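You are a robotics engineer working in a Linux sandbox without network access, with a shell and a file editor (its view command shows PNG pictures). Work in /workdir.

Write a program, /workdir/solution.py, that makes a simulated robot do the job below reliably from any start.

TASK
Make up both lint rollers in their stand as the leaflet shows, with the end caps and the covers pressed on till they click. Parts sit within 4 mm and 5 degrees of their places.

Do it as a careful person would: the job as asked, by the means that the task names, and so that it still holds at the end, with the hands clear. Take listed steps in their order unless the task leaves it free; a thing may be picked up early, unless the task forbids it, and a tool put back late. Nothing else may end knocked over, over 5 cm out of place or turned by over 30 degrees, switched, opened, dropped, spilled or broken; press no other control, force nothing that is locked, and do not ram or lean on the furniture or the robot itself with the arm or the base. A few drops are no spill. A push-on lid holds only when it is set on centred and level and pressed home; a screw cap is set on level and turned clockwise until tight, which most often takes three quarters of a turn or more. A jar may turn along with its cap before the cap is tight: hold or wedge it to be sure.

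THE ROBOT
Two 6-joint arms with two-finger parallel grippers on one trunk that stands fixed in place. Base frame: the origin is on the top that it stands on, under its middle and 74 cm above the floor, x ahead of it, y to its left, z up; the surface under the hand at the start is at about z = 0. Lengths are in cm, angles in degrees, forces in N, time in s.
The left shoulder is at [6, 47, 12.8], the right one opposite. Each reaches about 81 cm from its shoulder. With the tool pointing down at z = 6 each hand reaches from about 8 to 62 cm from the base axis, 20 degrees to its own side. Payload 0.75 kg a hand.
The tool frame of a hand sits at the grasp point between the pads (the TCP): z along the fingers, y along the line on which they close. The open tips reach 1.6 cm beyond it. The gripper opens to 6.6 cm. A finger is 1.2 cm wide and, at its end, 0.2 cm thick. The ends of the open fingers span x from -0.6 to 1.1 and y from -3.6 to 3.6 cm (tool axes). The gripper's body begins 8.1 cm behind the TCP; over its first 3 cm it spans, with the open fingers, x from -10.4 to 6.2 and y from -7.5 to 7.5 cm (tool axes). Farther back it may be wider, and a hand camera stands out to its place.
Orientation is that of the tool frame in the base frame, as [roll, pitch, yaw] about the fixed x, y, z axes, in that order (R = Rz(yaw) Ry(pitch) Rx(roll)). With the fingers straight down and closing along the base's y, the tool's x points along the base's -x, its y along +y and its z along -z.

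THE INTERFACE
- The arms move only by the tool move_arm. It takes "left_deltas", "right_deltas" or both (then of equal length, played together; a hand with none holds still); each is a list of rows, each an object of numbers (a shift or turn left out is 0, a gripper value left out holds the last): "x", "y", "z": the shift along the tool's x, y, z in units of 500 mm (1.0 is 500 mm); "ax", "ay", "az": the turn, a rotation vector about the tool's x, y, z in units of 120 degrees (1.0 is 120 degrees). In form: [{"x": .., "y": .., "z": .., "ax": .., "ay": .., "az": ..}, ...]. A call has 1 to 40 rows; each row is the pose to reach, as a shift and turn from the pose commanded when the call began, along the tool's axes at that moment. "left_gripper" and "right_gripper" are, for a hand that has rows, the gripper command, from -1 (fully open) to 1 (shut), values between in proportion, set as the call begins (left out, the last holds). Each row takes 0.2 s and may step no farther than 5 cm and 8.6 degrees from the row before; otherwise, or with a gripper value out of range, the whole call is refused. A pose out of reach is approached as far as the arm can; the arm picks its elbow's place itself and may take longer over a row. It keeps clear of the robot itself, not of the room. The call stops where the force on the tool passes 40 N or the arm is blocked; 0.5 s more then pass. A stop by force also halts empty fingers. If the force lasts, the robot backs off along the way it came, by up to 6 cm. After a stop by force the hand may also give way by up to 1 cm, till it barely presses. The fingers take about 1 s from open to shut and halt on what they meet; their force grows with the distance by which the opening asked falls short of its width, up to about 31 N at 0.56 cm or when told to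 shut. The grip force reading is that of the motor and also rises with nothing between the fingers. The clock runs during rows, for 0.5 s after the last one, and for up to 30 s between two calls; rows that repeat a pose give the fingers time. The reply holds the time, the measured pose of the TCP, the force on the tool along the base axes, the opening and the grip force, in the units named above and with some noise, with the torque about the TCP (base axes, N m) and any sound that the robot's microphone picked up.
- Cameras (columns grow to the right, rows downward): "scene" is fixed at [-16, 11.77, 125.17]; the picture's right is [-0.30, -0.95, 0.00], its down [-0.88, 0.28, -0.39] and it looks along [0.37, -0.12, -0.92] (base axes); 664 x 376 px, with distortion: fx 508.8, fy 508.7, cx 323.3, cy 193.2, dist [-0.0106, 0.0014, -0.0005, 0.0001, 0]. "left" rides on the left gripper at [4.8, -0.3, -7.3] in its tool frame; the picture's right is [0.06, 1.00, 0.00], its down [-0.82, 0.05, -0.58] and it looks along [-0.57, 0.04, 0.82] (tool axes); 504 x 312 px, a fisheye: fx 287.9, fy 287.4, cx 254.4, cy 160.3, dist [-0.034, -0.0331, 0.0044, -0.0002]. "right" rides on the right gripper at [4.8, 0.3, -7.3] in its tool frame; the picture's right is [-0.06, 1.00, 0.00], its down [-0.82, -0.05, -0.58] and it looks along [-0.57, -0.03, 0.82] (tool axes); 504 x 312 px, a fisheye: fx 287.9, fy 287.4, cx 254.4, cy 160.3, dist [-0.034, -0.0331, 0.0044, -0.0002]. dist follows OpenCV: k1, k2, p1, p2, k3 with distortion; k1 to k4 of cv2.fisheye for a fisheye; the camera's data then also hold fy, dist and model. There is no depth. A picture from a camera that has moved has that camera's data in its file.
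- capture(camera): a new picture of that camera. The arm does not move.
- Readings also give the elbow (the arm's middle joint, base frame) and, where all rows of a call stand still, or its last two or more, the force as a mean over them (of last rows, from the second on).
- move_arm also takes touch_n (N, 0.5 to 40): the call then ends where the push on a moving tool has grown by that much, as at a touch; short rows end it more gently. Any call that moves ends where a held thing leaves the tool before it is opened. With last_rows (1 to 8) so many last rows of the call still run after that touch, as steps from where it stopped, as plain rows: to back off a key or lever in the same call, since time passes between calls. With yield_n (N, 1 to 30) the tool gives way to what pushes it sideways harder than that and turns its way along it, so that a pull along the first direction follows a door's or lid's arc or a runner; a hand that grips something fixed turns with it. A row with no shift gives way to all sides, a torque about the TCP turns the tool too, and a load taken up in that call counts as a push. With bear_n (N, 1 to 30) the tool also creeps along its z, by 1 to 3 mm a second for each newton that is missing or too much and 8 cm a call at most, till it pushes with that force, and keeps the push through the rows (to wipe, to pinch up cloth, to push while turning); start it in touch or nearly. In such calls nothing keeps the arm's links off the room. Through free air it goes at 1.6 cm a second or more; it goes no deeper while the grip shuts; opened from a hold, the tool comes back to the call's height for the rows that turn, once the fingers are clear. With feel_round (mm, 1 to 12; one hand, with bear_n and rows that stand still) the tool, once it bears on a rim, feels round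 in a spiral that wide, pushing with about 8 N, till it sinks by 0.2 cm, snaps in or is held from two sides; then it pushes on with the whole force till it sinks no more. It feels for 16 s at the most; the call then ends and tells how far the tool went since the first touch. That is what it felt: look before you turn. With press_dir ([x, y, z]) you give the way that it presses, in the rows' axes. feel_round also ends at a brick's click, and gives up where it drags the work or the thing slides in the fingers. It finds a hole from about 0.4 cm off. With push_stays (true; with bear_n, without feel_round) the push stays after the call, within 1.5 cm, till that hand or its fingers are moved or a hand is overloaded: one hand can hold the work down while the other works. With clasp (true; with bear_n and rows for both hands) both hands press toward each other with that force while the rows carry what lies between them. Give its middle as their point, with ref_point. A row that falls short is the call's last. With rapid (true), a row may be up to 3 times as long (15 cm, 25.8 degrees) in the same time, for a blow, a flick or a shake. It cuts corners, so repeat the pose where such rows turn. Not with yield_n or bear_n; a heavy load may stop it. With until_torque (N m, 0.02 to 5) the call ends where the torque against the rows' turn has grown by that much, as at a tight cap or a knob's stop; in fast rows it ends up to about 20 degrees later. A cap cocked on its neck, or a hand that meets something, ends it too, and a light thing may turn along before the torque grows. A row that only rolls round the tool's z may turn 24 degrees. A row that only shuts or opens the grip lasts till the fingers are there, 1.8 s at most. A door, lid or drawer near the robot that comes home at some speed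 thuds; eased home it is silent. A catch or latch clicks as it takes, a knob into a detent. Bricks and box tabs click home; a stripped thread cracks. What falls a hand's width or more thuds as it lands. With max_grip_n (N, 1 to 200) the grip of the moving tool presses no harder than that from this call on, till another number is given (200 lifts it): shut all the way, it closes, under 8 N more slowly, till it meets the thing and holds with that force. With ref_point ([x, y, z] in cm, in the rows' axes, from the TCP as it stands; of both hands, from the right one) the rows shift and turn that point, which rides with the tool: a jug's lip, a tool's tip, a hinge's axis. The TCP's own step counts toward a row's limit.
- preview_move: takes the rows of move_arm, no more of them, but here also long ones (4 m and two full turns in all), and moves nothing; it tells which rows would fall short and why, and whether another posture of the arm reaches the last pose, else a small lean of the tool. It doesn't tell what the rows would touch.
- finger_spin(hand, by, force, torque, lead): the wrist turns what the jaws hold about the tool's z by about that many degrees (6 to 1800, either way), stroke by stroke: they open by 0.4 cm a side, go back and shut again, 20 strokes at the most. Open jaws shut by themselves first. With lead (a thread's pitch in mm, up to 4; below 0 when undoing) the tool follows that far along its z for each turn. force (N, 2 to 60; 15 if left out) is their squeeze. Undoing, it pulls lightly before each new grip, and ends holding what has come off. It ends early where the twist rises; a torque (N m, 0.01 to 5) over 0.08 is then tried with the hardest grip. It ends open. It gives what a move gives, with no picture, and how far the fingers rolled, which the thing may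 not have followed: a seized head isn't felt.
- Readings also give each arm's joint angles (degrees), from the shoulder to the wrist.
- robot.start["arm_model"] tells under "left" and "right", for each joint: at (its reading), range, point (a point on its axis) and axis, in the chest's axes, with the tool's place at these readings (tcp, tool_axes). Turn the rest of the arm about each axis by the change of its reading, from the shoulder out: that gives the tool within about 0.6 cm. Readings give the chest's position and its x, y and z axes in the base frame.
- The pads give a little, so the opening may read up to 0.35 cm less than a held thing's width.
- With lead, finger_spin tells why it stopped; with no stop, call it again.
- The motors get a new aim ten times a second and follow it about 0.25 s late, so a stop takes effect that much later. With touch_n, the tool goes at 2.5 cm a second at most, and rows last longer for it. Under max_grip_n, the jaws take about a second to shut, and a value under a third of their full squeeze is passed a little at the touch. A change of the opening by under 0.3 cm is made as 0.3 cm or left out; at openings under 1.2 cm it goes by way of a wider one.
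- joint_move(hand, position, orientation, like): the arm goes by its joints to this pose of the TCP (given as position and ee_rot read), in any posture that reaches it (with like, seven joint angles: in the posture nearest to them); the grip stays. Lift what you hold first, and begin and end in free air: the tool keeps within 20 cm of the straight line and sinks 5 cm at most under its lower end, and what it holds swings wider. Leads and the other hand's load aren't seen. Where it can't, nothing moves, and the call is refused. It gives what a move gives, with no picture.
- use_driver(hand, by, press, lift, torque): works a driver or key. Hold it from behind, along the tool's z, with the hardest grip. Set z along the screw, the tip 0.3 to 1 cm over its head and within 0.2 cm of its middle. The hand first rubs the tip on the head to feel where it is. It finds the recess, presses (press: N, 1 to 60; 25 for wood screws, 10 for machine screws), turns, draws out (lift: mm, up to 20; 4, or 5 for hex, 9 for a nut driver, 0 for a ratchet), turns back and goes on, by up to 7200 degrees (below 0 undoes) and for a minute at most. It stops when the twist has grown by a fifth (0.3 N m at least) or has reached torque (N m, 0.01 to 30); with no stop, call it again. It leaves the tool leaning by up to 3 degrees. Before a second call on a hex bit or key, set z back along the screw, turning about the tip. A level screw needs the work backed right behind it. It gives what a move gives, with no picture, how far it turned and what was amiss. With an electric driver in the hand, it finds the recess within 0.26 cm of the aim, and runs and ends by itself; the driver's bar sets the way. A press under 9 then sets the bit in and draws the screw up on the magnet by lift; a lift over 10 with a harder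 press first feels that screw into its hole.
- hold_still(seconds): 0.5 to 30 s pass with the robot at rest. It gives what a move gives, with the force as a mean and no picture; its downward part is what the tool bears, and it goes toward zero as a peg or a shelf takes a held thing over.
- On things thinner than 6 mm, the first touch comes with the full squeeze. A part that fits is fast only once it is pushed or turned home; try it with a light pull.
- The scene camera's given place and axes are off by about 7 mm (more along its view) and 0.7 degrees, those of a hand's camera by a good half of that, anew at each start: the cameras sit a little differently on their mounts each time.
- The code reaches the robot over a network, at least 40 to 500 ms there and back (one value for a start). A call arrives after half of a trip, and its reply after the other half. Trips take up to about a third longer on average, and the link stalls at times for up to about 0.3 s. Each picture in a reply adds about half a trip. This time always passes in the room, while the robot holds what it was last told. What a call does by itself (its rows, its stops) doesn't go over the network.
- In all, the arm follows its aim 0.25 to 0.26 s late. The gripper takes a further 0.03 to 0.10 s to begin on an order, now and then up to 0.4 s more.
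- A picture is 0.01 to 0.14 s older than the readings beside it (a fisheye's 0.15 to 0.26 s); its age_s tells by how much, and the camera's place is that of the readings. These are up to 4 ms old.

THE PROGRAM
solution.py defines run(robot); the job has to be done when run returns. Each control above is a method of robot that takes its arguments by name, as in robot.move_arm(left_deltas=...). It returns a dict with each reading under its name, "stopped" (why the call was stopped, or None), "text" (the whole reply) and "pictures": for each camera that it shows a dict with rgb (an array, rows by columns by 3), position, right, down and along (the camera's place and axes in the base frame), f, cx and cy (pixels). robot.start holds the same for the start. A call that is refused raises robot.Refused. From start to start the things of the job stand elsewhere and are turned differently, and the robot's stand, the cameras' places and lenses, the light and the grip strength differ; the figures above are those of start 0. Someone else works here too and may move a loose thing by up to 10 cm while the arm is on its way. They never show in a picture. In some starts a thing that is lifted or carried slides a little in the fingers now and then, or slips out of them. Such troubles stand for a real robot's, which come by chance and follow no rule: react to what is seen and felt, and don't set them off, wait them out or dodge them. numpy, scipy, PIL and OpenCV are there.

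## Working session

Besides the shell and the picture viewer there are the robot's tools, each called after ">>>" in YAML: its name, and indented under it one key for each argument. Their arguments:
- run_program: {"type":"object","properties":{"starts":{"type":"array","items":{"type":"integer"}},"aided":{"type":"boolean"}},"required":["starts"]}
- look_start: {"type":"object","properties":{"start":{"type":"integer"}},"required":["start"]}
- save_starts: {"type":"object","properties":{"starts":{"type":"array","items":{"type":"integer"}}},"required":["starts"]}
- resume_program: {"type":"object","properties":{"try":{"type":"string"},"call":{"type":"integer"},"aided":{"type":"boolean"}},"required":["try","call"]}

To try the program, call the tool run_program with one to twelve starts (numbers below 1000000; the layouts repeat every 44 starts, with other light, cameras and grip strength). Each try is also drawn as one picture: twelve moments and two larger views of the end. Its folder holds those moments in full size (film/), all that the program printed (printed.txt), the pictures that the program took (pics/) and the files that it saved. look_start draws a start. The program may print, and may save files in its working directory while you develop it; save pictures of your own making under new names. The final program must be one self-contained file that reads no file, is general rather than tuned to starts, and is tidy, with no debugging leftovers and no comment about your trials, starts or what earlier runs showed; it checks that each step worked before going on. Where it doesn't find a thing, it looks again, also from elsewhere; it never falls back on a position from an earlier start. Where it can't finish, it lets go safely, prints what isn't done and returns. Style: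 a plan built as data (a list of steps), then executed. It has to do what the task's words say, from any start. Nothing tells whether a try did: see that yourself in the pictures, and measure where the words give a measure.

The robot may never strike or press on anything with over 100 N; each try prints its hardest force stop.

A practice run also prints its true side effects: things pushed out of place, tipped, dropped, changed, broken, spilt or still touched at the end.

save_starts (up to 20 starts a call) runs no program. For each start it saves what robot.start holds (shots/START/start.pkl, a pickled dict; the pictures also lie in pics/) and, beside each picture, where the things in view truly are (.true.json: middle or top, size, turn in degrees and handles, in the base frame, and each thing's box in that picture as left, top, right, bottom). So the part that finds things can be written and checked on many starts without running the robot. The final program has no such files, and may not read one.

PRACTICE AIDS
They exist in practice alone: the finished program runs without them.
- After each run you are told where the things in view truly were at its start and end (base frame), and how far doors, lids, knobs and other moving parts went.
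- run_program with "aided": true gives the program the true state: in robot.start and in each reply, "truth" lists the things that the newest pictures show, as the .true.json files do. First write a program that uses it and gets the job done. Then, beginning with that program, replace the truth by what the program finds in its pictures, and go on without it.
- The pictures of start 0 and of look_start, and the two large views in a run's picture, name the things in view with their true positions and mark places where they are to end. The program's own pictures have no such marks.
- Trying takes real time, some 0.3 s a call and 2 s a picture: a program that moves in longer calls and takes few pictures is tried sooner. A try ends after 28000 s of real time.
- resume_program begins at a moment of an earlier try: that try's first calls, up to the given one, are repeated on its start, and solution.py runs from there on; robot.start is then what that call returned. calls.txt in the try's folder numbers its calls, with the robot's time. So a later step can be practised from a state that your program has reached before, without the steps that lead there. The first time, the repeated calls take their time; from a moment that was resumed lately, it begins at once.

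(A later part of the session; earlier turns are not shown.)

```bash
cd /workdir && cat src/c_view.py
```

```text
# ---------------------------------------------------------------- pictures

def camera_pose(picture):
    pose = shift(picture["position"])
    pose[:3, :3] = Rotation.from_matrix(np.transpose([picture[k] for k in ("right", "down", "along")])).as_matrix()
    return pose


def tones(rgb):
    """Logarithms of brightness, of red over green and of blue over green."""
    r, g, b = np.moveaxis(np.log(np.maximum(rgb, 0) + 6), -1, 0)
    return np.array([(r + g + b) / 3, r - g, b - g])


def likeness(colour, tone):
    """How much a tone looks like a colour; across an edge of that colour it drops by up to 1."""
    light, red, blue = tone
    return {"mat": lambda: 2 * blue - 0.4 * light,
            "white": lambda: light,
            "blue": lambda: ramp(-red, 0.15, 0.43),
            "pink": lambda: ramp(red, 0.25, 0.65) * ramp(blue, -0.1, 0.08),
            "clear blue": lambda: ramp(-red, 0.03, 0.14),
            "clear pink": lambda: ramp(red + blue / 2, 0.04, 0.27),
            "core": lambda: ramp(light, 4.9, 3.5),
            "paper": lambda: ramp(light, 4.0, 5.0) * ramp(np.hypot(red, blue), 0.17, 0.08)}[colour]()


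def contrast(colour, inside, outside):
    """How clearly a colour ends between two tones."""
    light, red, blue = inside - outside
    if colour == "tinted":
        return np.minimum(2 * np.sqrt(np.maximum(light, 0) ** 2 + 6 * red ** 2 + 6 * blue ** 2), 1.2)
    step = {"paper": 2 * np.sqrt(light ** 2 + 6 * red ** 2 + 6 * blue ** 2),
            "clear blue": 5 * (blue - red), "clear pink": 4 * red}
    if colour in step:
        return np.minimum(step[colour], 1.2) * ramp(likeness(colour, inside), 0, 0.1)
    return likeness(colour, inside) - likeness(colour, outside)


@dataclass
class Match:
    """Outline points of a shape, each with the plane through the camera in which its edge was seen."""
    view: "View"
    thing: Thing
    shape: object
    points: np.ndarray
    planes: np.ndarray
    expected: int
    grain: float  # the pixels that count as one, which are more than one from close by

    def errors(self):
        seen = place(inv(self.view.pose) @ self.thing.pose_in(self.view), self.points)
        return self.view.focal[0] / self.grain * (unit(seen) * self.planes).sum(1)


class View:
    """A picture, with the camera's pose and the state of both arms when it was taken."""

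    def __init__(self, picture, arm=None):
        self.arm, self.pose = arm, camera_pose(picture)
        self.rgb = picture["rgb"].astype(np.float32)
        self.focal = np.array([picture["f"], picture.get("fy", picture["f"])])
        self.centre = np.array([picture["cx"], picture["cy"]])
        self.fisheye = np.r_[np.flip(picture["dist"]), 1] if picture.get("model") == "fisheye" else None
        if arm:
            self.rgb /= arm.colour_cast.astype(np.float32)
            self.states = {each: (each.joints, each.reading, each.opening) for each in arm.cell.arms}
            self.locate()

    def locate(self):
        self.tools = {arm: arm.true_tool(joints, reading) for arm, (joints, reading, _) in self.states.items()}
        self.pose = self.tools[self.arm] @ self.arm.camera_mount

    @property
    def eye(self):
        return self.pose[:3, 3]

    def project(self, points):
        seen = place(inv(self.pose), points)
        if self.fisheye is None:
            return seen[..., :2] / seen[..., 2:] * self.focal + self.centre
        off_axis = norm(seen[..., :2], axis=-1, keepdims=True) + 1e-9
        angle = np.arctan2(off_axis, seen[..., 2:])
        angle *= np.polyval(self.fisheye, np.minimum(angle ** 2, 1.5))
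        return seen[..., :2] * angle / off_axis * self.focal + self.centre

    def framed(self, pixels, border=4):
        return ((pixels > border) & (pixels < np.array(self.rgb.shape[1::-1]) - 1 - border)).all(-1)

    def colours(self, pixels):
        return cv2.remap(self.rgb, pixels.astype(np.float32), None, cv2.INTER_CUBIC,
                         borderMode=cv2.BORDER_REPLICATE)

    def samples(self, points):
        """The tones at those of the points that are in sight."""
        pixels = self.project(points)
        return tones(self.colours(pixels[None])[0][self.framed(pixels) & ~self.behind_arms(points)])

    def behind_arms(self, points):
        """Whether a finger or the other arm is in the way of each point."""
        rays, hidden = points - self.eye, np.zeros(len(points), bool)
        for arm, (joints, _, opening) in self.states.items():
            eye, local = place(inv(self.tools[arm]), self.eye), rays @ self.tools[arm][:3, :3]
            for side in (1, -1):
                faces = ConvexHull(finger_corners(opening, side)).equations
                rate = local @ faces[:, :3].T
                cuts = (0.12 - faces[:, 3] - faces[:, :3] @ eye) / rate
                hidden |= np.where(rate < 0, cuts, 0).max(1) < np.where(rate > 0, cuts, 1).min(1)
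            if arm is not self.arm:
                hidden |= through_balls(self.eye, points, arm.balls(joints, HAND_BALLS))
        return hidden

    def shows(self, part):
        axis = place(part.pose_in(self), np.outer([0.1, 0.5, 0.9], part.length * Z))
        shown = self.framed(self.project(axis), 15) & (norm(axis - self.eye, axis=1) < 55)
        return (shown & (part.carrier is not None or ~self.behind_arms(axis))).any()

    def outline(self, thing, shape):
        """The part of a shape's silhouette that nothing known hides or blends with."""
        pose = thing.pose_in(self)
        points, across = shape.outline(place(inv(pose), self.eye))
        world = place(pose, points + 0.1 * across)
        shown = self.framed(self.project(world)) & ~self.behind_arms(world)
        for other in self.arm.cell.things():
            local = inv(other.pose_in(self))
            for body in (*other.shapes, *other.screens):
                if body.opaque and body is not shape and shown.any():
                    depth = 9 if body.colour == shape.colour else 0.985
                    ends = self.eye + depth * (world[shown] - self.eye)
                    shown[shown] = ~body.crossed(place(local, self.eye), place(local, ends))
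        return points[shown], across[shown]

    def match(self, thing, reach):
        """Looks for the edges of the thing's shapes within so many pixels of where they are expected."""
        pose, matches = thing.pose_in(self), []
        to_camera = inv(self.pose) @ pose
        for shape in thing.shapes:
            points, across = self.outline(thing, shape)
            if len(points):
                pixels = self.project(place(pose, points))
                outward = (self.project(place(pose, points + 0.01 * across)) - pixels) / 0.01
                blur = 0.2 if "clear" in shape.colour else 0.06
                grain = max(1, blur * np.median(norm(outward, axis=1)))
                offset, clear = self.edges(pixels, grain * unit(outward), max(reach / grain, 2.5), shape.colour)
                seen, planes = place(to_camera, points), across @ to_camera[:3, :3].T
                planes -= seen * (grain * offset / norm(outward, axis=1) / (seen ** 2).sum(1))[:, None]
                matches.append(Match(self, thing, shape, points[clear], unit(planes)[clear], len(points), grain))
        return matches

    def edges(self, pixels, outward, reach, colour):
        """Along each outward line: where the colour ends, and whether it clearly does."""
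        steps = np.arange(-np.ceil(reach) - 4, np.ceil(reach) + 4.1, 0.5)
        lines = pixels[:, None] + steps[:, None] * outward[:, None]
        along = outward[:, None, ::-1] * [-1, 1]
        rgb = sum(self.colours(lines + k * along) for k in (-1, 0, 1)) / 3
        tone, row = tones(rgb), np.arange(len(pixels))[:, None]
        drop = contrast(colour, tone[..., 5:-11], tone[..., 11:-5])
        best = np.argmax(drop * (1 - 0.3 * (steps[8:-8] / reach) ** 2), 1)[:, None]
        at, window = best + 8, np.arange(-3, 4)
        slope = -np.gradient((rgb * unit(rgb[row, at - 4] - rgb[row, at + 4])).sum(-1), axis=1)
        at = at + window[np.argmax(slope[row, at + window], 1), None] + window
        weights = np.maximum(slope[row, at] - 0.4 * slope[row, at].max(1, keepdims=True), 0) + 1e-9
        return (weights * steps[at]).sum(1) / weights.sum(1), drop[row, best][:, 0] > 0.3

    def best_overlay(self, things, moves):
        """Of these small moves of the whole scene, the one that lays the things' outlines on their edges."""
        tone, score = tones(cv2.GaussianBlur(self.rgb, (0, 0), 1.5)), 0
        for thing in things:
            for shape in thing.shapes:
                points, across = shape.outline(place(inv(thing.pose), self.eye))
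                if isinstance(shape, Lathe):
                    points, across = points[::3], across[::3]
                image = likeness(shape.colour, tone).astype(np.float32)
                pixels = [self.project(place(moves @ thing.pose, points + depth * across))
                          for depth in ((-0.3, 1.0) if isinstance(shape, Lathe) else (-0.9, 0.9))]
                inside, outside = (cv2.remap(image, p.astype(np.float32), None, cv2.INTER_LINEAR) for p in pixels)
                drop = np.clip(inside - outside, -0.3, 0.7) * (self.framed(pixels[0]) & self.framed(pixels[1]))
                score = score + drop.mean(1) * (2 if shape.colour == "mat" else 1)
        return moves[np.argmax(score)]


def through_balls(eyes, points, balls):
    """Whether the line from an eye to a point passes through any of the balls."""
    rays, offsets = (points - eyes)[..., None, :], balls[:, :3] - eyes[..., None, :]
    nearest = np.clip((rays * offsets).sum(-1) / (rays * rays).sum(-1), 0, 1)
    return (norm(offsets - nearest[..., None] * rays, axis=-1) < balls[:, 3]).any(-1)


def adjust(assign, sizes, matches, scale, start=None):
    """Finds the values, each of about its given size, that best explain the matches when assigned."""
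    weights = np.repeat([2 / np.sqrt(1 + match.expected / 15) for match in matches],
                        [len(match.points) for match in matches]) if matches else 0

    def misfit(values):
        assign(values * sizes)
        errors = np.concatenate([[]] + [match.errors() for match in matches])
        return np.r_[weights * np.sign(errors) * scale * np.sqrt(np.log1p((errors / scale) ** 2)), values]

    first = np.zeros(len(sizes)) if start is None else start / sizes
    values = least_squares(misfit, first, ftol=1e-3, max_nfev=15).x * sizes
    assign(values)
    return values


def agreement(matches):
    """The share of the expected outline that was seen at its place, as a mean over the colours."""
    counts = {}
    for match in matches:
        count = np.array([np.exp(-(match.errors() / 0.9) ** 2).sum(), match.expected])
        counts[match.shape.colour] = counts.get(match.shape.colour, 0) + count
    if not counts:
        return 0
    good, expected = np.transpose(list(counts.values()))
    mean = np.average(np.sqrt(good / expected), weights=expected / (expected + 40)) ** 2
    return mean * expected.sum() / (expected.sum() + 15)


def fit(leeways, views, doubt, nudge=False):
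    """Corrects the poses of things, each within its leeway, by edges that may be so many cm off.

    With nudge, the cameras may move a little too. Tells for each thing how well its edges then agree.
    """
    movers = {**leeways, **dict.fromkeys(views * nudge, (np.eye(4), np.repeat([0.05, 0.002], 3)))}
    starts, sizes = [mover.pose for mover in movers], np.array([own for _, own in movers.values()])
    free, values = sizes > 1e-3, None

    def assign(numbers):
        sixes = np.zeros(sizes.shape)
        sixes[free] = numbers
        for (mover, (frame, _)), start, six in zip(movers.items(), starts, sixes):
            mover.pose = start @ frame @ twist(six) @ inv(frame)

    for share in (1, 0.6, 0.3, 0.1):
        matches = []
        for (thing, (frame, _)), view in itertools.product(leeways.items(), views):
            scale = view.focal[0] / norm((thing.pose_in(view) @ frame)[:3, 3] - view.eye)
            matches += view.match(thing, np.clip(share * doubt * scale, 2.5, 30))
        values = adjust(assign, sizes[free], matches, 0.6 + 3 * share * doubt, values)
    return [agreement([match for match in matches if match.thing is thing]) for thing in leeways]


def fit_best(part, guesses, views, doubt, least=0.0):
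    """Fits a part from each of these poses and keeps the best fit, or None if none agrees well enough."""
    best, best_pose = least - 0.04, None
    for part.pose in guesses:
        near = sorted((view for view in views if view.shows(part)), key=lambda view: norm(view.eye - part.middle))
        merit = fit({part: part.free(doubt)}, near[:6], doubt)[0] if len(near) > 1 else -1
        if merit > best + 0.04:
            best, best_pose = merit, part.pose
    part.pose = best_pose


class Haze:
    """The space over the table in small cubes, each with the colours that the views show there."""

    STEP, LEVELS, RIM = 0.5, 25, 24
    COLOURS = ("blue", "pink", "clear blue", "clear pink", "paper", "core")

    def __init__(self, cell, views, low, high):
        self.ground = np.stack(np.meshgrid(*map(np.arange, low, high, [self.STEP] * 2), 0.0, indexing="ij"),
                               -1)[:, :, 0]
        self.ground[..., 2] = cell.support(self.ground)
        self.points = points = self.ground + np.arange(self.LEVELS)[:, None, None, None] * self.STEP * Z
        coarse = points[::3, ::3, ::3]
        total, count = np.zeros(points.shape[:3] + (len(self.COLOURS),), np.float32), np.zeros(points.shape[:3])
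        for view in views:
            tone, pixels = tones(cv2.GaussianBlur(view.rgb, (0, 0), 0.8)), view.project(points)
            hidden = view.behind_arms(coarse.reshape(-1, 3)).reshape(coarse.shape[:3])
            hidden = np.kron(hidden, np.ones((3, 3, 3), bool))[tuple(map(slice, count.shape))]
            shown = view.framed(pixels) & ~hidden
            columns, rows = np.rint(pixels[shown]).astype(int).T
            total[shown] += np.stack([likeness(colour, tone) for colour in self.COLOURS], -1)[rows, columns]
            count += shown
        padding = [(0, 0), (self.RIM, self.RIM), (self.RIM, self.RIM)]
        self.shares = {colour: np.pad(total[..., i] / (count + 0.3).astype(np.float32), padding, "edge")
                       for i, colour in enumerate(self.COLOURS)}
        self.shares["taken"] = np.zeros_like(self.shares["core"])
        self.seen = count[3] >= 2

    def mean_at(self, colour, offsets):
        """For every spot on the ground, the mean share of a colour at these offsets from it."""
        cubes = np.rint(offsets / self.STEP).astype(int) + [self.RIM, self.RIM, 0]
        cubes, (rows, columns) = cubes[(cubes[:, 2] >= 0) & (cubes[:, 2] < self.LEVELS)], self.seen.shape
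        return sum(self.shares[colour][k, i:i + rows, j:j + columns] for i, j, k in cubes) / max(len(cubes), 1)

    def claim(self, blocks):
        """Marks the cubes that something known fills."""
        inner = self.shares["taken"][:, self.RIM:-self.RIM, self.RIM:-self.RIM]
        for block in blocks:
            inner[block.distance(self.points) < 0.3] = 1

    def guesses(self, part):
        """The likeliest resting poses of a part: the best few upright ones and the best few lying ones."""
        rests, scores = np.array(part.rests()), []
        for rest in rests:
            probes = [(shape.colour, *(place(rest, points) for points in shape.probes())) for shape in part.shapes]
            scores.append(sum(self.mean_at(colour, inside) - self.mean_at(colour, outside)
                              - 3 * self.mean_at("taken", inside) for colour, inside, outside in probes))
        scores, axes = np.where(self.seen, scores, 0), rests[:, :3, 2]
        for family in (abs(axes[:, 2]) > 0.5, abs(axes[:, 2]) < 0.5):
            for _ in range(4):
                k, i, j = np.unravel_index(np.argmax(scores * family[:, None, None]), scores.shape)
                if family[k] and scores[k, i, j] > 0.15:
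                    yield shift(self.ground[i, j]) @ rests[k]
                    near = norm(self.ground - self.ground[i, j], axis=-1) < 2.5
                    scores[(axes @ axes[k] > 0.85)[:, None, None] & near] = 0
```

```bash
cd /workdir && cat src/d_arm.py
```

```text
# ---------------------------------------------------------------- one arm

class Arm:
    """An arm, its readings and what is known of their errors."""

    # Expected size of the errors: six joint offsets, the shoulder's pose, the camera's mount.
    ERROR_SIZES = np.r_[rad([1.5, 1, 1, 3, 3, 3]), [0.5] * 3, rad([0.3, 0.3, 0.01]), [0.5] * 3, rad([0.5] * 3)]
    MARGIN, SPACING = 3, 4  # kept from things when moving freely, and in addition from the other arm

    def __init__(self, cell, side, start):
        self.cell, self.side = cell, side
        self.signs = np.array([-1, 1, 1, -1, 1, -1] if side == "left" else [1] * 6)
        self.shoulder = shift(SHOULDERS[side])
        self.errors = np.zeros(len(self.ERROR_SIZES))
        self.colour_cast = np.ones(3)
        self.update(start)
        self.aim, self.drag = self.joints, np.zeros(6)
        self.mount = inv(self.reading) @ camera_pose(start["pictures"][side])

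    def update(self, reply):
        self.joints = rad(np.delete(reply[f"{self.side}_joint angles"], 2)) * self.signs
        self.opening = reply[f"{self.side}_width"]
        self.force = np.array(reply[f"{self.side}_ft_force"])
        self.reading = shift(reply[f"{self.side}_position"])
        self.reading[:3, :3] = Rotation.from_euler("xyz", reply[f"{self.side}_ee_rot"], degrees=True).as_matrix()

    @property
    def load(self):
        return next((part for part in self.cell.parts if part.carrier is self), None)

    # ---- where it truly is

    @property
    def base(self):
        return self.shoulder @ twist(self.errors[6:12])

    def true_links(self, joints):
        return [self.base @ link for link in links(joints + self.errors[:6])]

    def true_tool(self, joints, reading):
        return self.true_links(joints)[2] @ inv(self.shoulder @ links(joints)[2]) @ reading

    @property
    def tool(self):
        return self.true_tool(self.joints, self.reading)

    world = tool

    def pose_in(self, view):
        return view.tools[self]

    @property
    def camera_mount(self):
        return twist(self.errors[12:]) @ self.mount

    def solve(self, tools):
        """Joint readings that truly give tool pose(s), for both bends of the wrist."""
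        joints = postures(inv(self.base) @ tools) - self.errors[:6]
        within = ((joints > JOINT_RANGE[0]) & (joints < JOINT_RANGE[1])).all(-1, keepdims=True)
        return np.where(within, joints, np.nan)

    def postures_along(self, tools):
        """Joint readings for true tool poses that begin at the present one, as far as the arm can follow them."""
        path = [self.joints]
        for both in np.swapaxes(postures(inv(self.base) @ np.array(tools)) - self.errors[:6], 0, 1):
            steps = (both - path[-1] + np.pi) % (2 * np.pi) - np.pi
            joints = path[-1] + steps[np.argmin(norm(steps, axis=1))]
            if not (abs(np.clip(joints, *JOINT_RANGE) - joints) < rad(3)).all():
                break
            path.append(joints)
        return np.array(path[1:] or path)

    # ---- what it would touch

    def balls(self, joints, on_tool):
        """The balls that ride on the tool, then those round the forearm and the upper arm."""
        upper, fore, tool = self.true_links(joints)
        return np.concatenate([placed_balls(tool, on_tool), placed_balls(fore, FOREARM_BALLS),
                               placed_balls(upper, UPPER_BALLS)], -2)

    def hand_balls(self):
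        load = [placed_balls(self.load.pose, self.load.balls())] if self.load else []
        return np.vstack([finger_balls(self.opening), HAND_BALLS] + load)

    def apart(self, joints):
        """How much farther than it has to be the other arm is, in each of these postures."""
        other = self.cell.other(self)
        others = other.balls(other.joints, other.hand_balls())
        return ball_gaps(self.balls(joints, self.hand_balls()), others).min(-1) - self.SPACING

    def gaps(self, joints):
        """For each of these postures, the free space to each block, to the other arm and to the arm itself."""
        on_tool = self.hand_balls()
        balls = self.balls(joints, on_tool)
        hand = balls[:, np.flatnonzero(norm(on_tool[:, :3] + HAND * Z, axis=1) > 10)]
        shoulder = placed_balls(self.shoulder, np.array([[0, 0, 1, 7.5]]))
        to_itself = np.minimum(ball_gaps(hand, balls[:, len(on_tool):]), ball_gaps(hand, shoulder)).min(-1) + 2.5
        return np.vstack([clearances(balls, self.cell.blocks()).min(-1), self.apart(joints), to_itself]).T

    def roomy(self, joints):
        return joints[self.gaps(joints).min(1) > self.MARGIN]

    def way_to(self, goal):
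        """Postures that lead to the goal clear of everything (two trees grown toward each other)."""
        ends = np.array([self.joints, goal])
        end_gaps = self.gaps(ends) - 0.3

        def free_part(a, b):
            steps = np.linspace(a, b, int(joint_distance(a, b) / 1.5) + 2)
            needed = (end_gaps + 0.15 * joint_distance(steps[:, None], ends)[..., None]).min(1)
            blocked = np.flatnonzero((self.gaps(steps) < np.minimum(needed, self.MARGIN)).any(1))
            return steps[max(blocked[0] - 2, 0)] if len(blocked) else b

        if free_part(ends[0], goal) is goal:
            return [goal]
        trees = [[[ends[0]]], [[goal]]]
        for attempt in range(600):
            target = ends[0] + self.cell.random.random() * (goal - ends[0])
            target = np.clip(target + self.cell.random.normal(0, 0.35 + attempt / 300, 6), *JOINT_RANGE)
            for tree in trees[::(-1) ** attempt]:
                branch = tree[np.argmin(joint_distance(np.array([way[-1] for way in tree]), target))]
                wanted, target = target, free_part(branch[-1], target)
                tree.append(branch + [target])
            if target is wanted:
                break
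        else:
            raise Trouble(f"there is no free way for the {self.side} arm")
        way = trees[0][-1] + trees[1][-1][-2::-1]
        way = list(np.vstack([np.linspace(a, b, 4) for a, b in zip(way, way[1:])]))
        stops, at = [], 0
        while at < len(way) - 1:
            at = next((i for i in range(len(way) - 1, at, -1) if free_part(way[at], way[i]) is way[i]), at + 1)
            stops.append(way[at])
        return stops

    # ---- moving

    def travel(self, goal):
        """Goes to a posture through free air."""
        start = self.joints
        for stop in self.way_to(goal):
            for joints in np.linspace(start, stop, int(deg(abs(stop - start).max()) / 70) + 2)[1:]:
                self.swing(joints)
            start = stop

    def swing(self, joints):
        drag = np.clip(self.drag + (joints - self.joints) / rad(0.3), -1, 1)
        outreach = norm(links(joints)[2][:2, 3])
        aim = joints + JOINT_SLACK * drag - rad([0, 1.2, 0.3, 0, 0, 0]) * outreach / 48
        pose = self.shoulder @ links(aim)[2]
        try:
            self.order("joint_move", aim, hand=self.side, position=pose[:3, 3].tolist(),
                       orientation=Rotation.from_matrix(pose[:3, :3]).as_euler("xyz", True).tolist(),
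                       like=np.insert(deg(aim * self.signs), 2, 0).tolist())
        except self.cell.robot.Refused:
            self.play(np.linspace(self.aim, aim, int(joint_distance(self.aim, aim) / 1.5) + 3)[1:])
        self.drag = drag

    def order(self, control, aim, **arguments):
        reply = self.cell.call(control, **arguments)
        self.aim, cause = aim, reply["stopped"] or ("out of reach" if "out of reach" in reply["text"] else None)
        if cause:
            self.cell.call("hold_still", seconds=1.0)
            self.aim, self.drag = self.joints, np.zeros(6)
        for arm in self.cell.arms:
            arm.check_hold()
        if cause:
            raise Stopped(f"a move of the {self.side} arm ended early ({cause})")

    def check_hold(self):
        """If the fingers have lost their part, it has either slid down to its seat or has to be looked for."""
        part = self.load
        if part and self.opening < part.width - 0.75:
            if part.misplacement()[0] < 1:
                part.assume_seated()
            else:
                part.lose()
            self.grip(FULL_OPENING)
            raise Stopped(f"the {part.name} has left the fingers")

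    def play(self, aims, **options):
        """Commands these postures one after the other."""
        for first in range(0, len(aims), 40):
            batch = np.array(aims[first:first + 40])
            rows = [untwist(pose) / np.repeat([50, rad(120)], 3) for pose in inv(links(self.aim)[2]) @ links(batch)[2]]
            rows = [dict(zip(("x", "y", "z", "ax", "ay", "az"), row.tolist())) for row in rows]
            self.order("move_arm", batch[-1], **{f"{self.side}_deltas": rows}, **options)

    def slide(self, goal, speed=6.0, push=0 * Z):
        """Takes the tool straight to a true pose at so many cm a second, perhaps pushing harder by a force."""
        tool = self.tool
        six = gap(tool, goal)
        shares = np.linspace(0, 1, int(max(norm(six[:3]), 20 * norm(six[3:])) / (0.2 * speed)) + 3)
        path = self.postures_along([moved(tool, six * share) for share in shares])
        if self.apart(path).min() < 1:
            self.cell.other(self).park()
        strain = jacobian(self.joints)[:, :3] @ push / JOINT_STIFFNESS
        drag, aims = self.drag, []
        for joints, step, share in zip(path[1:], np.diff(path, axis=0), shares[1:]):
            drag = np.clip(drag + step / rad(0.1), -1, 1)
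            aims.append(self.aim + joints - path[0] + JOINT_SLACK * (drag - self.drag) + share * strain)
        self.play(aims)
        self.drag = drag
        if len(path) < len(shares):
            raise Trouble(f"the {self.side} arm cannot reach that far")

    def reach(self, goal, within=0.15, height=0.25, speed=6.0):
        """Slides to a pose through free air, and takes up what it falls short by."""
        for attempt in range(5):
            six = gap(self.tool, goal)
            if norm(six[:2]) < within and abs(six[2]) < height and norm(six[3:]) < within / 10:
                return
            if attempt > 1 and norm(six[:3]) > 1:
                raise Stopped(f"the {self.side} arm is held up")
            self.slide(goal, speed)

    def creep(self, goal, way, step, limit=0.75):
        """Nears a pose along a way in short steps, till it is there or held up. Tells how far it is from it."""
        left, lag = gap(self.tool, goal)[:3] @ way, 0
        while left > 0.12:
            length = min(left, step)
            target = shift((length - left) * way) @ goal
            stray = gap(target, self.tool)
            stray[:3] -= stray[:3] @ way * way
            self.slide(moved(target, 0.4 * stray), speed=3)
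            short, left = gap(self.tool, target)[:3] @ way, gap(self.tool, goal)[:3] @ way
            lag = max(lag + short, 0)
            if lag > min(limit, 0.15 + left) and short > length / 2:
                break
        return left

    @contextlib.contextmanager
    def close_work(self, extra=0.0):
        """Trouble in here is noted with its place; the tool then rises to its present height, and so much more."""
        height = self.tool[2, 3] + extra
        try:
            yield
        except Trouble:
            self.cell.setbacks.append(self.tool)
            with contextlib.suppress(Trouble):
                self.slide(shift((height - self.tool[2, 3]) * Z) @ self.tool, speed=4)
            raise

    def grip(self, opening, force=200):
        value = float(np.clip(1 - 2 * opening / FULL_OPENING, -1, 1))
        self.play([self.aim], max_grip_n=force, **{f"{self.side}_gripper": value})

    def park(self):
        posture = self.solve(shift([32, 0.97 * self.shoulder[1, 3], 32]) @ aimed(0, 90))[0]
        if joint_distance(self.joints, posture) > 5:
            self.travel(posture)

    # ---- looking

    def look(self):
        self.cell.call("hold_still", seconds=0.5)
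        return View(self.cell.robot.capture(camera=self.side)["pictures"][self.side], self)

    def facing(self, target, azimuth, elevation, roll, distance):
        """Tool pose(s) from which the camera sees the target just beyond the fingertips."""
        sight = shift(target) @ aimed(azimuth, elevation, roll) @ shift(-np.multiply.outer(distance, Z))
        return sight @ about(1, rad(25)) @ shift(-self.mount[:3, 3])

    def observe(self, points, elevations, distances, earlier=(), in_the_way=()):
        """Takes a picture that shows the points well, and from another side than the earlier views."""
        if self.opening < FULL_OPENING - 0.3:
            self.grip(FULL_OPENING)
        target, other = points.mean(0), self.cell.other(self)
        ranges = np.transpose([(0, 360), elevations, (0, 360), distances])
        joints = self.solve(self.facing(target, *self.cell.random.uniform(*ranges, (2500, 4)).T)).reshape(-1, 6)
        joints = joints[abs(joints[:, 3]) < rad(135)][:700]
        tools = self.true_links(joints)[2]
        cameras = tools @ self.camera_mount
        eyes, seen = cameras[:, :3, 3], place(inv(cameras), points)
        others = np.vstack([other.balls(other.joints, np.vstack([finger_balls(other.opening), HAND_BALLS]))]
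                           + [placed_balls(part.world, part.balls()) for part in in_the_way])
        shown = ((abs(seen[..., :2]) < seen[..., 2:] * [1.0, 0.5]).all(-1)
                 & ~through_balls(self.camera_mount[:3, 3], place(inv(tools), points), finger_balls(FULL_OPENING + 0.1))
                 & ~through_balls(eyes[:, None], points, others))
        merit = 3 * shown.mean(1) - 0.05 * norm(eyes - target, axis=1) - 0.002 * joint_distance(self.joints, joints)
        for view in earlier:
            merit -= 1.5 * (unit(eyes - target) @ unit(view.eye - target)) ** 2
        best = joints[np.argsort(-merit)]
        for batch in np.array_split(best, len(best) // 50 + 1):
            for posture in self.roomy(batch)[:3]:
                try:
                    self.travel(posture)
                    return self.look()
                except Stopped:
                    raise
                except Trouble:
                    continue
        raise Trouble(f"there is no place to look from for the {self.side} hand")
```

```bash
cd /workdir && cat src/e_cell.py src/f_grasp.py
```

```text
# ---------------------------------------------------------------- the workplace

# Where the right hand looks at the stand from: azimuth, elevation, roll, distance. The left one mirrors it.
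SURVEY = np.array([(-60, 80, 135, 24), (-30, 80, 90, 24), (30, 35, 90, 42), (0, 65, -45, 32),
                   (0, 35, 0, 32), (60, 35, -90, 42), (30, 50, -135, 32), (60, 65, 180, 32)])
LEAFLET_FOOT, TALLEST_LOOSE = 20.2, 12
FOUND = 0.3  # the agreement of its edges at which a thing counts as seen


class Cell:
    """The robot and all that it knows of its workplace."""

    def __init__(self, robot):
        self.robot = robot
        self.random = np.random.default_rng(0)
        self.arms = [Arm(self, side, robot.start) for side in SHOULDERS]
        self.board, self.stand = make_scenery()
        self.parts = (make_roller(self.stand, "large", "blue", 1.2, 1.32, 2.65, 10)
                      + make_roller(self.stand, "small", "pink", 0.95, 1.0, 2.15, 8))
        self.stand_home, self.cradles, self.snaps = None, [], 0
        self.setbacks = []  # tool poses at which the present step went wrong

    def other(self, arm):
        return self.arms[arm is self.arms[0]]

    def nearest_arm(self):
        return min(self.arms, key=lambda arm: norm(arm.tool[:2, 3] - self.stand.pose[:2, 3]))

    def things(self):
        return [thing for thing in [self.stand] + self.parts if thing.pose is not None]

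    def missing(self):
        return [part for part in self.parts if part.pose is None]

    def call(self, control, **arguments):
        reply = getattr(self.robot, control)(**arguments)
        for arm in self.arms:
            arm.update(reply)
        self.snaps += any(line.startswith("heard") and ("snap" in line or "click" in line)
                          for line in reply["text"].splitlines())
        return reply

    # ---- what is in the way

    def furniture(self):
        leaflet = self.board.pose @ shift(LEAFLET_FOOT * X) @ about(1, rad(20)) @ shift([5, 0, 14])
        return [Block(leaflet, (5, 24, 14.5)), Block(self.stand.pose, (5, 10, STAND_TOP))] + [
            Block(self.stand.pose @ shift(socket), (2.1, 2.1, COLLAR_TOP), True) for socket in SOCKETS.values()]

    def clutter(self, without=None):
        standing = [part for part in self.things()[1:] if part is not without and part.carrier not in self.arms]
        return self.furniture() + self.cradles + [block for part in standing for block in part.blocks()]

    def blocks(self, without=None):
        """Everything to keep off. While a part is missing, that is all the space in which it may be."""
        ground = [Block(shift(-50 * Z), (200, 200, 50 + TALLEST_LOOSE * bool(self.missing()))),
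                  Block(self.board.pose, (*BOARD_HALF, BOARD_TOP)), Block(np.eye(4), (6, 6, 150), True)]
        mounts = [Block(arm.shoulder @ shift(-12 * Z), (12, 12, 6), True) for arm in self.arms]
        return ground + mounts + self.clutter(without)

    def support(self, points):
        """Height of the board, or of the table, under each point."""
        return BOARD_TOP * (abs(place(inv(self.board.pose), points)[..., :2]) < BOARD_HALF).all(-1)

    # ---- calibration

    def survey(self):
        """Looks at the stand from all round with both hands, and learns their errors from it."""
        self.board.pose = self.stand.pose = shift([28, 0, 0])
        for arm in self.arms:
            arm.grip(FULL_OPENING)
            arm.park()
        self.find_board(View(self.robot.capture(camera="scene")["pictures"]["scene"]))
        target, views, matches = place(self.stand.pose, 3 * Z), [], []
        for arm, mirror in zip(self.arms, (-1, 1)):
            bearing = deg(np.arctan2(*(target - arm.shoulder[:3, 3])[1::-1]))
            for azimuth, elevation, roll, distance in SURVEY * [mirror, 1, mirror, 1]:
                tools = arm.facing(target, bearing + azimuth, elevation, roll, distance * np.array([1, 1.2, 0.85, 1.4]))
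                choices = np.swapaxes(arm.solve(tools), 0, 1).reshape(-1, 6)
                choices = choices[abs(choices[:, 3]) < rad(135)]
                for posture in arm.roomy(choices)[:1]:
                    arm.travel(posture)
                    views.append(arm.look())
                    found = self.register(views[-1])
                    matches += found if agreement(found) > FOUND else []
            arm.park()
            if len({match.view for match in matches if match.view.arm is arm}) < 4:
                raise Trouble(f"the {arm.side} hand does not see the stand")
        if agreement(self.calibrate(matches)) < FOUND:
            raise Trouble("the pictures of the stand do not agree")
        self.stand_home = self.stand.pose
        for view in views:
            view.locate()
        self.balance_colours(views)
        return views

    def find_board(self, view):
        """Lays board and stand where the scene picture shows them."""
        self.board.pose = shift([30, 0, 0])
        for span, step, yaws in ((16, 1.0, [0]), (1.5, 0.5, range(-4, 5))):
            self.stand.pose = self.board.pose @ shift(STAND_ON_BOARD)
            moves = level_moves(self.board.pose, span, step, yaws)
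            self.board.pose = view.best_overlay([self.board, self.stand], moves) @ self.board.pose
        self.stand.pose = self.board.pose @ shift(STAND_ON_BOARD)

    def register(self, view):
        """Matches board and stand in a picture whose camera pose may be some degrees off."""
        scenery, angles = [self.board, self.stand], rad(np.arange(-11, 11.1, 1))
        turns = about(0, angles)[:, None, None] @ about(1, angles)[:, None] @ about(2, rad([-5, 0, 5]))
        start = view.best_overlay(scenery, view.pose @ turns.reshape(-1, 4, 4) @ inv(view.pose))
        start, values = inv(start) @ view.pose, None
        view.pose = start
        for reach in (14, 10, 6, 4, 3):
            matches = view.match(self.board, reach) + view.match(self.stand, reach)
            values = adjust(lambda six: setattr(view, "pose", start @ twist(six)),
                            np.repeat([1.5, 0.1], 3), matches, max(reach / 5, 0.5), values)
        return matches

    def calibrate(self, matches):
        """Finds the errors of both arms, and the poses of board and stand, from all the matches."""
        views, values = list(dict.fromkeys(match.view for match in matches)), None
        board, count = self.board.pose, len(Arm.ERROR_SIZES)

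        def assign(numbers):
            self.arms[0].errors, self.arms[1].errors, on_table, on_board = np.split(
                numbers, [count, 2 * count, 2 * count + 3])
            self.board.pose = board @ twist(np.insert(on_table, [2] * 3, 0))
            self.stand.pose = self.board.pose @ shift(STAND_ON_BOARD) @ twist(np.insert(on_board, [2] * 3, 0))
            for view in views:
                view.locate()

        sizes = np.r_[Arm.ERROR_SIZES, Arm.ERROR_SIZES, 3, 3, 0.05, 0.1, 0.1, 0.005]
        for scale in (20, 3, 1):
            values = adjust(assign, sizes, matches, scale, values)
        matches = [match for view in views for thing in (self.board, self.stand) for match in view.match(thing, 3)]
        adjust(assign, sizes, matches, 1, values)
        return matches

    def balance_colours(self, views):
        """Takes each camera's colour cast out of its pictures, by the colour of the mat."""
        spots = place(self.board.pose, list(itertools.product(range(-14, 15, 2), range(-34, 35, 2), [BOARD_TOP])))
        for arm in self.arms:
            own = [view for view in views if view.arm is arm]
            light, red, blue = np.median(np.hstack([view.samples(spots) for view in own]), axis=1) - MAT_TONE
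            cast = np.exp(light + np.array([red, 0, blue]) - (red + blue) / 3)
            arm.colour_cast = arm.colour_cast * cast
            for view in own:
                view.rgb /= cast.astype(np.float32)

    # ---- finding things

    def find_stand(self, arm):
        """Looks whether the stand has been moved, and notes its new place if it clearly has."""
        views, fits, self.stand.pose = [], [], self.stand_home
        for _ in range(3):
            views.append(arm.observe(place(self.stand.pose, 11 * ring(9) + STAND_TOP * Z), (45, 75), (36, 44), views))
        moves = level_moves(self.stand.pose, 10, 0.8, range(-25, 26, 5))
        for move in [np.eye(4)] + [view.best_overlay([self.stand], moves) for view in views]:
            self.stand.pose = move @ self.stand_home
            merit = fit({self.stand: (np.eye(4), [0.5, 0.5, 0.05, 0, 0, 0.05])}, views, 0.8)[0]
            fits.append((merit, self.stand.pose))
        merit, pose = max(fits, key=lambda result: result[0])
        if merit > 0.5 and norm(gap(self.stand_home, pose) * [1, 1, 0, 0, 0, 5]) > 0.5:
            self.stand_home = pose
        self.stand.pose = self.stand_home

    def search(self, views=()):
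        """Finds the missing parts: first where they are likely to be, then all over the table. Tells whether it did."""
        views, likely = list(views), [part.last_seen for part in self.missing() if part.last_seen is not None]
        if len(likely) < len(self.missing()):
            likely += [(14, -30), (38, -32), (42, -8), (42, 12), place(self.board.pose, 22 * Y)[:2]]
        anywhere = sorted(itertools.product((12, 28, 44), range(-44, 45, 22)),
                          key=lambda spot: norm(spot - np.array(likely[0])))
        for spots in [likely] + [[spot] for spot in anywhere]:
            for spot in spots:
                views += self.overlook(np.r_[spot, 3], 2 if len(spots) > 2 else 3)
            far = self.board.pose[0, 3] + LEAFLET_FOOT + 2
            self.identify(views, np.maximum(np.min(spots, 0) - 22, (0, -70)), np.minimum(np.max(spots, 0) + 22, (far, 70)))
            if not self.missing():
                return True
        return False

    def overlook(self, spot, count):
        arm = min(self.arms, key=lambda arm: norm(spot - arm.shoulder[:3, 3]) + 100 * bool(arm.load))
        self.other(arm).park()
        views, standing = [], [part for part in self.parts if part.fitted]
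        for _ in range(count):
            views.append(arm.observe(spot + np.vstack([5 * ring(5), 11 * ring(9)]), (50, 85), (30, 40), views, standing))
        return views

    def identify(self, views, low, high):
        """Gives a pose to each missing part that the views show between two corners on the table."""
        haze = Haze(self, views, low, high)
        haze.claim(self.furniture() + [block for part in self.things()[1:] for block in part.blocks()])
        for part in 2 * sorted(self.missing(), key=lambda part: list(KINDS).index(part.kind)):
            if part.pose is not None:
                continue
            fit_best(part, haze.guesses(part), views, 0.8, FOUND)
            if part.pose is not None:
                haze.claim(part.blocks())
                self.note_cradles(part)

    def note_cradles(self, part):
        if part.kind == "handle" and part.last_seen is None:
            turn = about(2, np.arctan2(part.pose[1, 2], part.pose[0, 2]))
            self.cradles += [Block(shift(place(part.pose, height * Z) * [1, 1, 0]) @ turn, (0.6, 1.8, 4.4))
                             for height in (2.1, part.length - 3)]


# ---------------------------------------------------------------- choosing a grasp

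HOVER, LIFT, GAP = 7, 7, 1.5  # before gripping, after gripping, and before going in
TIP = np.array([0.22, 0, 1.6])
ALL_ROUND = np.arange(0, 360, 5)
# How much wider than a part the fingers open, how far their tips pass its axis at most, and the cost of that.
GRIPS = ((2.0, 1.5, 0.0), (2.0, 0.9, 0.4), (0.9, 0.4, 1.5))


@dataclass
class Grasp:
    arm: Arm
    posture: np.ndarray  # from which the hand sets out
    hold: np.ndarray  # the tool's pose in the part's frame
    opening: float


def opening_for(part, spare=GRIPS[0][0]):
    return min(part.width + spare, FULL_OPENING)


def awkwardness(arm, ways, opening, blocks):
    """Rates ways of the tool (way, pose along it) by free space, by the joints' reserve and by earlier setbacks.

    Gives the cost of each way, infinite if it cannot be gone, and the postures along it.
    """
    joints = arm.solve(ways)
    reserve = deg(np.minimum(joints - JOINT_RANGE[0], JOINT_RANGE[1] - joints).min((-2, -1)))
    elbow, bend = deg(joints[..., 2].min(-1)), deg(abs(joints[..., 4]).min(-1))
    possible = (reserve > 3) & (bend > 12) & (np.ptp(joints, axis=-2).max(-1) < rad(100))
    cost = np.full(possible.shape, np.inf)
    on_tool = np.vstack([finger_balls(opening), HAND_BALLS])
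    balls = arm.balls(joints[possible], on_tool)
    wanted = np.r_[np.clip(1.4 - 0.25 * on_tool[:, 2], 1, 3.5), np.full(balls.shape[-2] - len(on_tool), 4)]
    tight = np.maximum(1 - clearances(balls, blocks) / wanted, 0).max((-2, -1))
    cost[possible] = (np.where(tight < 1, 2 * tight ** 2 + 8 * ramp(tight, 0.7, 1) ** 2, np.inf).sum(0)
                      + ramp(reserve[possible], 12, 0) ** 2 + ramp(bend[possible], 35, 10) ** 2
                      + 4 * ramp(elbow[possible], 45, 28) ** 2 + ramp(deg(abs(joints[possible][:, 0, 3])), 100, 170))
    for tool in arm.cell.setbacks:
        cost += ramp(ways[:, 1, :3, 2] @ tool[:3, 2], 0.7, 1) * (norm(ways[:, 1, :3, 3] - tool[:3, 3], axis=1) < 12)
    return cost.min(0), joints[np.argmin(cost, 0), np.arange(len(ways))]


def ways_in(part, tools):
    """For tool poses in the part's frame: the way down to its seat and away again."""
    seated, start = part.seat @ tools, shift((part.stroke + GAP + 1.5) * Z)
    return np.stack([start @ seated, shift(part.stroke / 2 * Z) @ seated, seated, seated @ shift(-HOVER * Z)], 1)


def cost_of_putting_in(arm, part, holds):
    """How awkward the best way to its seat is for a part held so, or turned a little between the pads."""
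    straight, *turned = (awkwardness(arm, ways_in(part, holds @ about(1, rad(turn))), opening_for(part),
                                     arm.cell.blocks(part))[0].min() for turn in (0, -8, 8))
    return straight + np.minimum(turned, 4).mean() / 2


def choose_grasp(cell, part):
    """The grasp with most room both where the part is and where it is to go, or None if there is none."""
    best, choice, kind = np.inf, None, KINDS[part.kind]
    for (spare, depth, handicap), arm, height, pitch, roll in itertools.product(
            GRIPS, cell.arms, part.holds, kind.pitches, (0, 180)):
        if handicap > best:
            break
        holds = shift(height * Z) @ aimed(ALL_ROUND, pitch, roll) @ shift(min(kind.beyond, depth) * Z - TIP)
        at, opening = part.world @ holds, opening_for(part, spare)
        taking, postures = awkwardness(arm, np.stack([at @ shift(-HOVER * Z), at, shift(LIFT * Z) @ at], 1),
                                       opening, cell.blocks())
        seen_end_on = ramp(pitch + (17 if roll else -17), 45, 65)
        taking += handicap + 0.02 * abs(pitch - kind.pitches[1]) + part.lying * (6 * at[:, 2, 1] ** 2 + seen_end_on)
        taking[clearances(placed_balls(at, finger_balls(part.width)), cell.blocks(part)).min((0, 2)) < 0] = np.inf
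        if taking.min() < best and (cost := taking.min() + cost_of_putting_in(arm, part, holds)) < best:
            best, choice = cost, Grasp(arm, postures[np.argmin(taking), 0], holds[np.argmin(taking)], opening)
    return choice


def choose_spot(cell, part):
    """The place on the mat where a held part would have most room: the posture over it, and the tool pose there."""
    taken = part.taken_from[1]
    x, y, _ = middle = place(taken @ part.pose, part.length / 2 * Z)
    spots = place(cell.board.pose, list(itertools.product(range(-8, 9, 2), range(-26, 27, 2), [BOARD_TOP])))
    at = shift(spots - [x, y, cell.support(middle)]) @ taken
    cost, postures = awkwardness(part.carrier, np.stack([shift(LIFT * Z) @ at, at, at @ shift(-HOVER * Z)], 1),
                                 opening_for(part), cell.blocks())
    room = clearances(placed_balls(at @ part.pose, part.balls()), cell.clutter()).min((0, 2))
    cost += np.where(room > 2, 20 / room, np.inf)
    return (postures[np.argmin(cost), 0], at[np.argmin(cost)]) if np.isfinite(cost.min()) else part.taken_from


def choose_push(cell, part):
    """The steepest way to set the shut fingertips on the part's top that leaves the hand room."""
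    best, choice = np.inf, None
    for arm, pitch, roll in itertools.product(cell.arms, range(85, 44, -10), (0, 180)):
        lowest_edge = np.array([FINGER[0, 1 if roll else 2], 0, TIP[2]])
        holds = shift(part.length * Z) @ aimed(ALL_ROUND, pitch, roll) @ shift(-lowest_edge)
        at = part.world @ holds
        cost, postures = awkwardness(arm, np.stack([shift(3.5 * Z) @ at, at], 1), 0, cell.blocks(part))
        if cost.min() - pitch / 100 < best:
            best, choice = cost.min() - pitch / 100, Grasp(arm, postures[np.argmin(cost), 0], holds[np.argmin(cost)], 0)
    if choice is None:
        raise Trouble(f"there is no way to press the {part.name}")
    return choice
```

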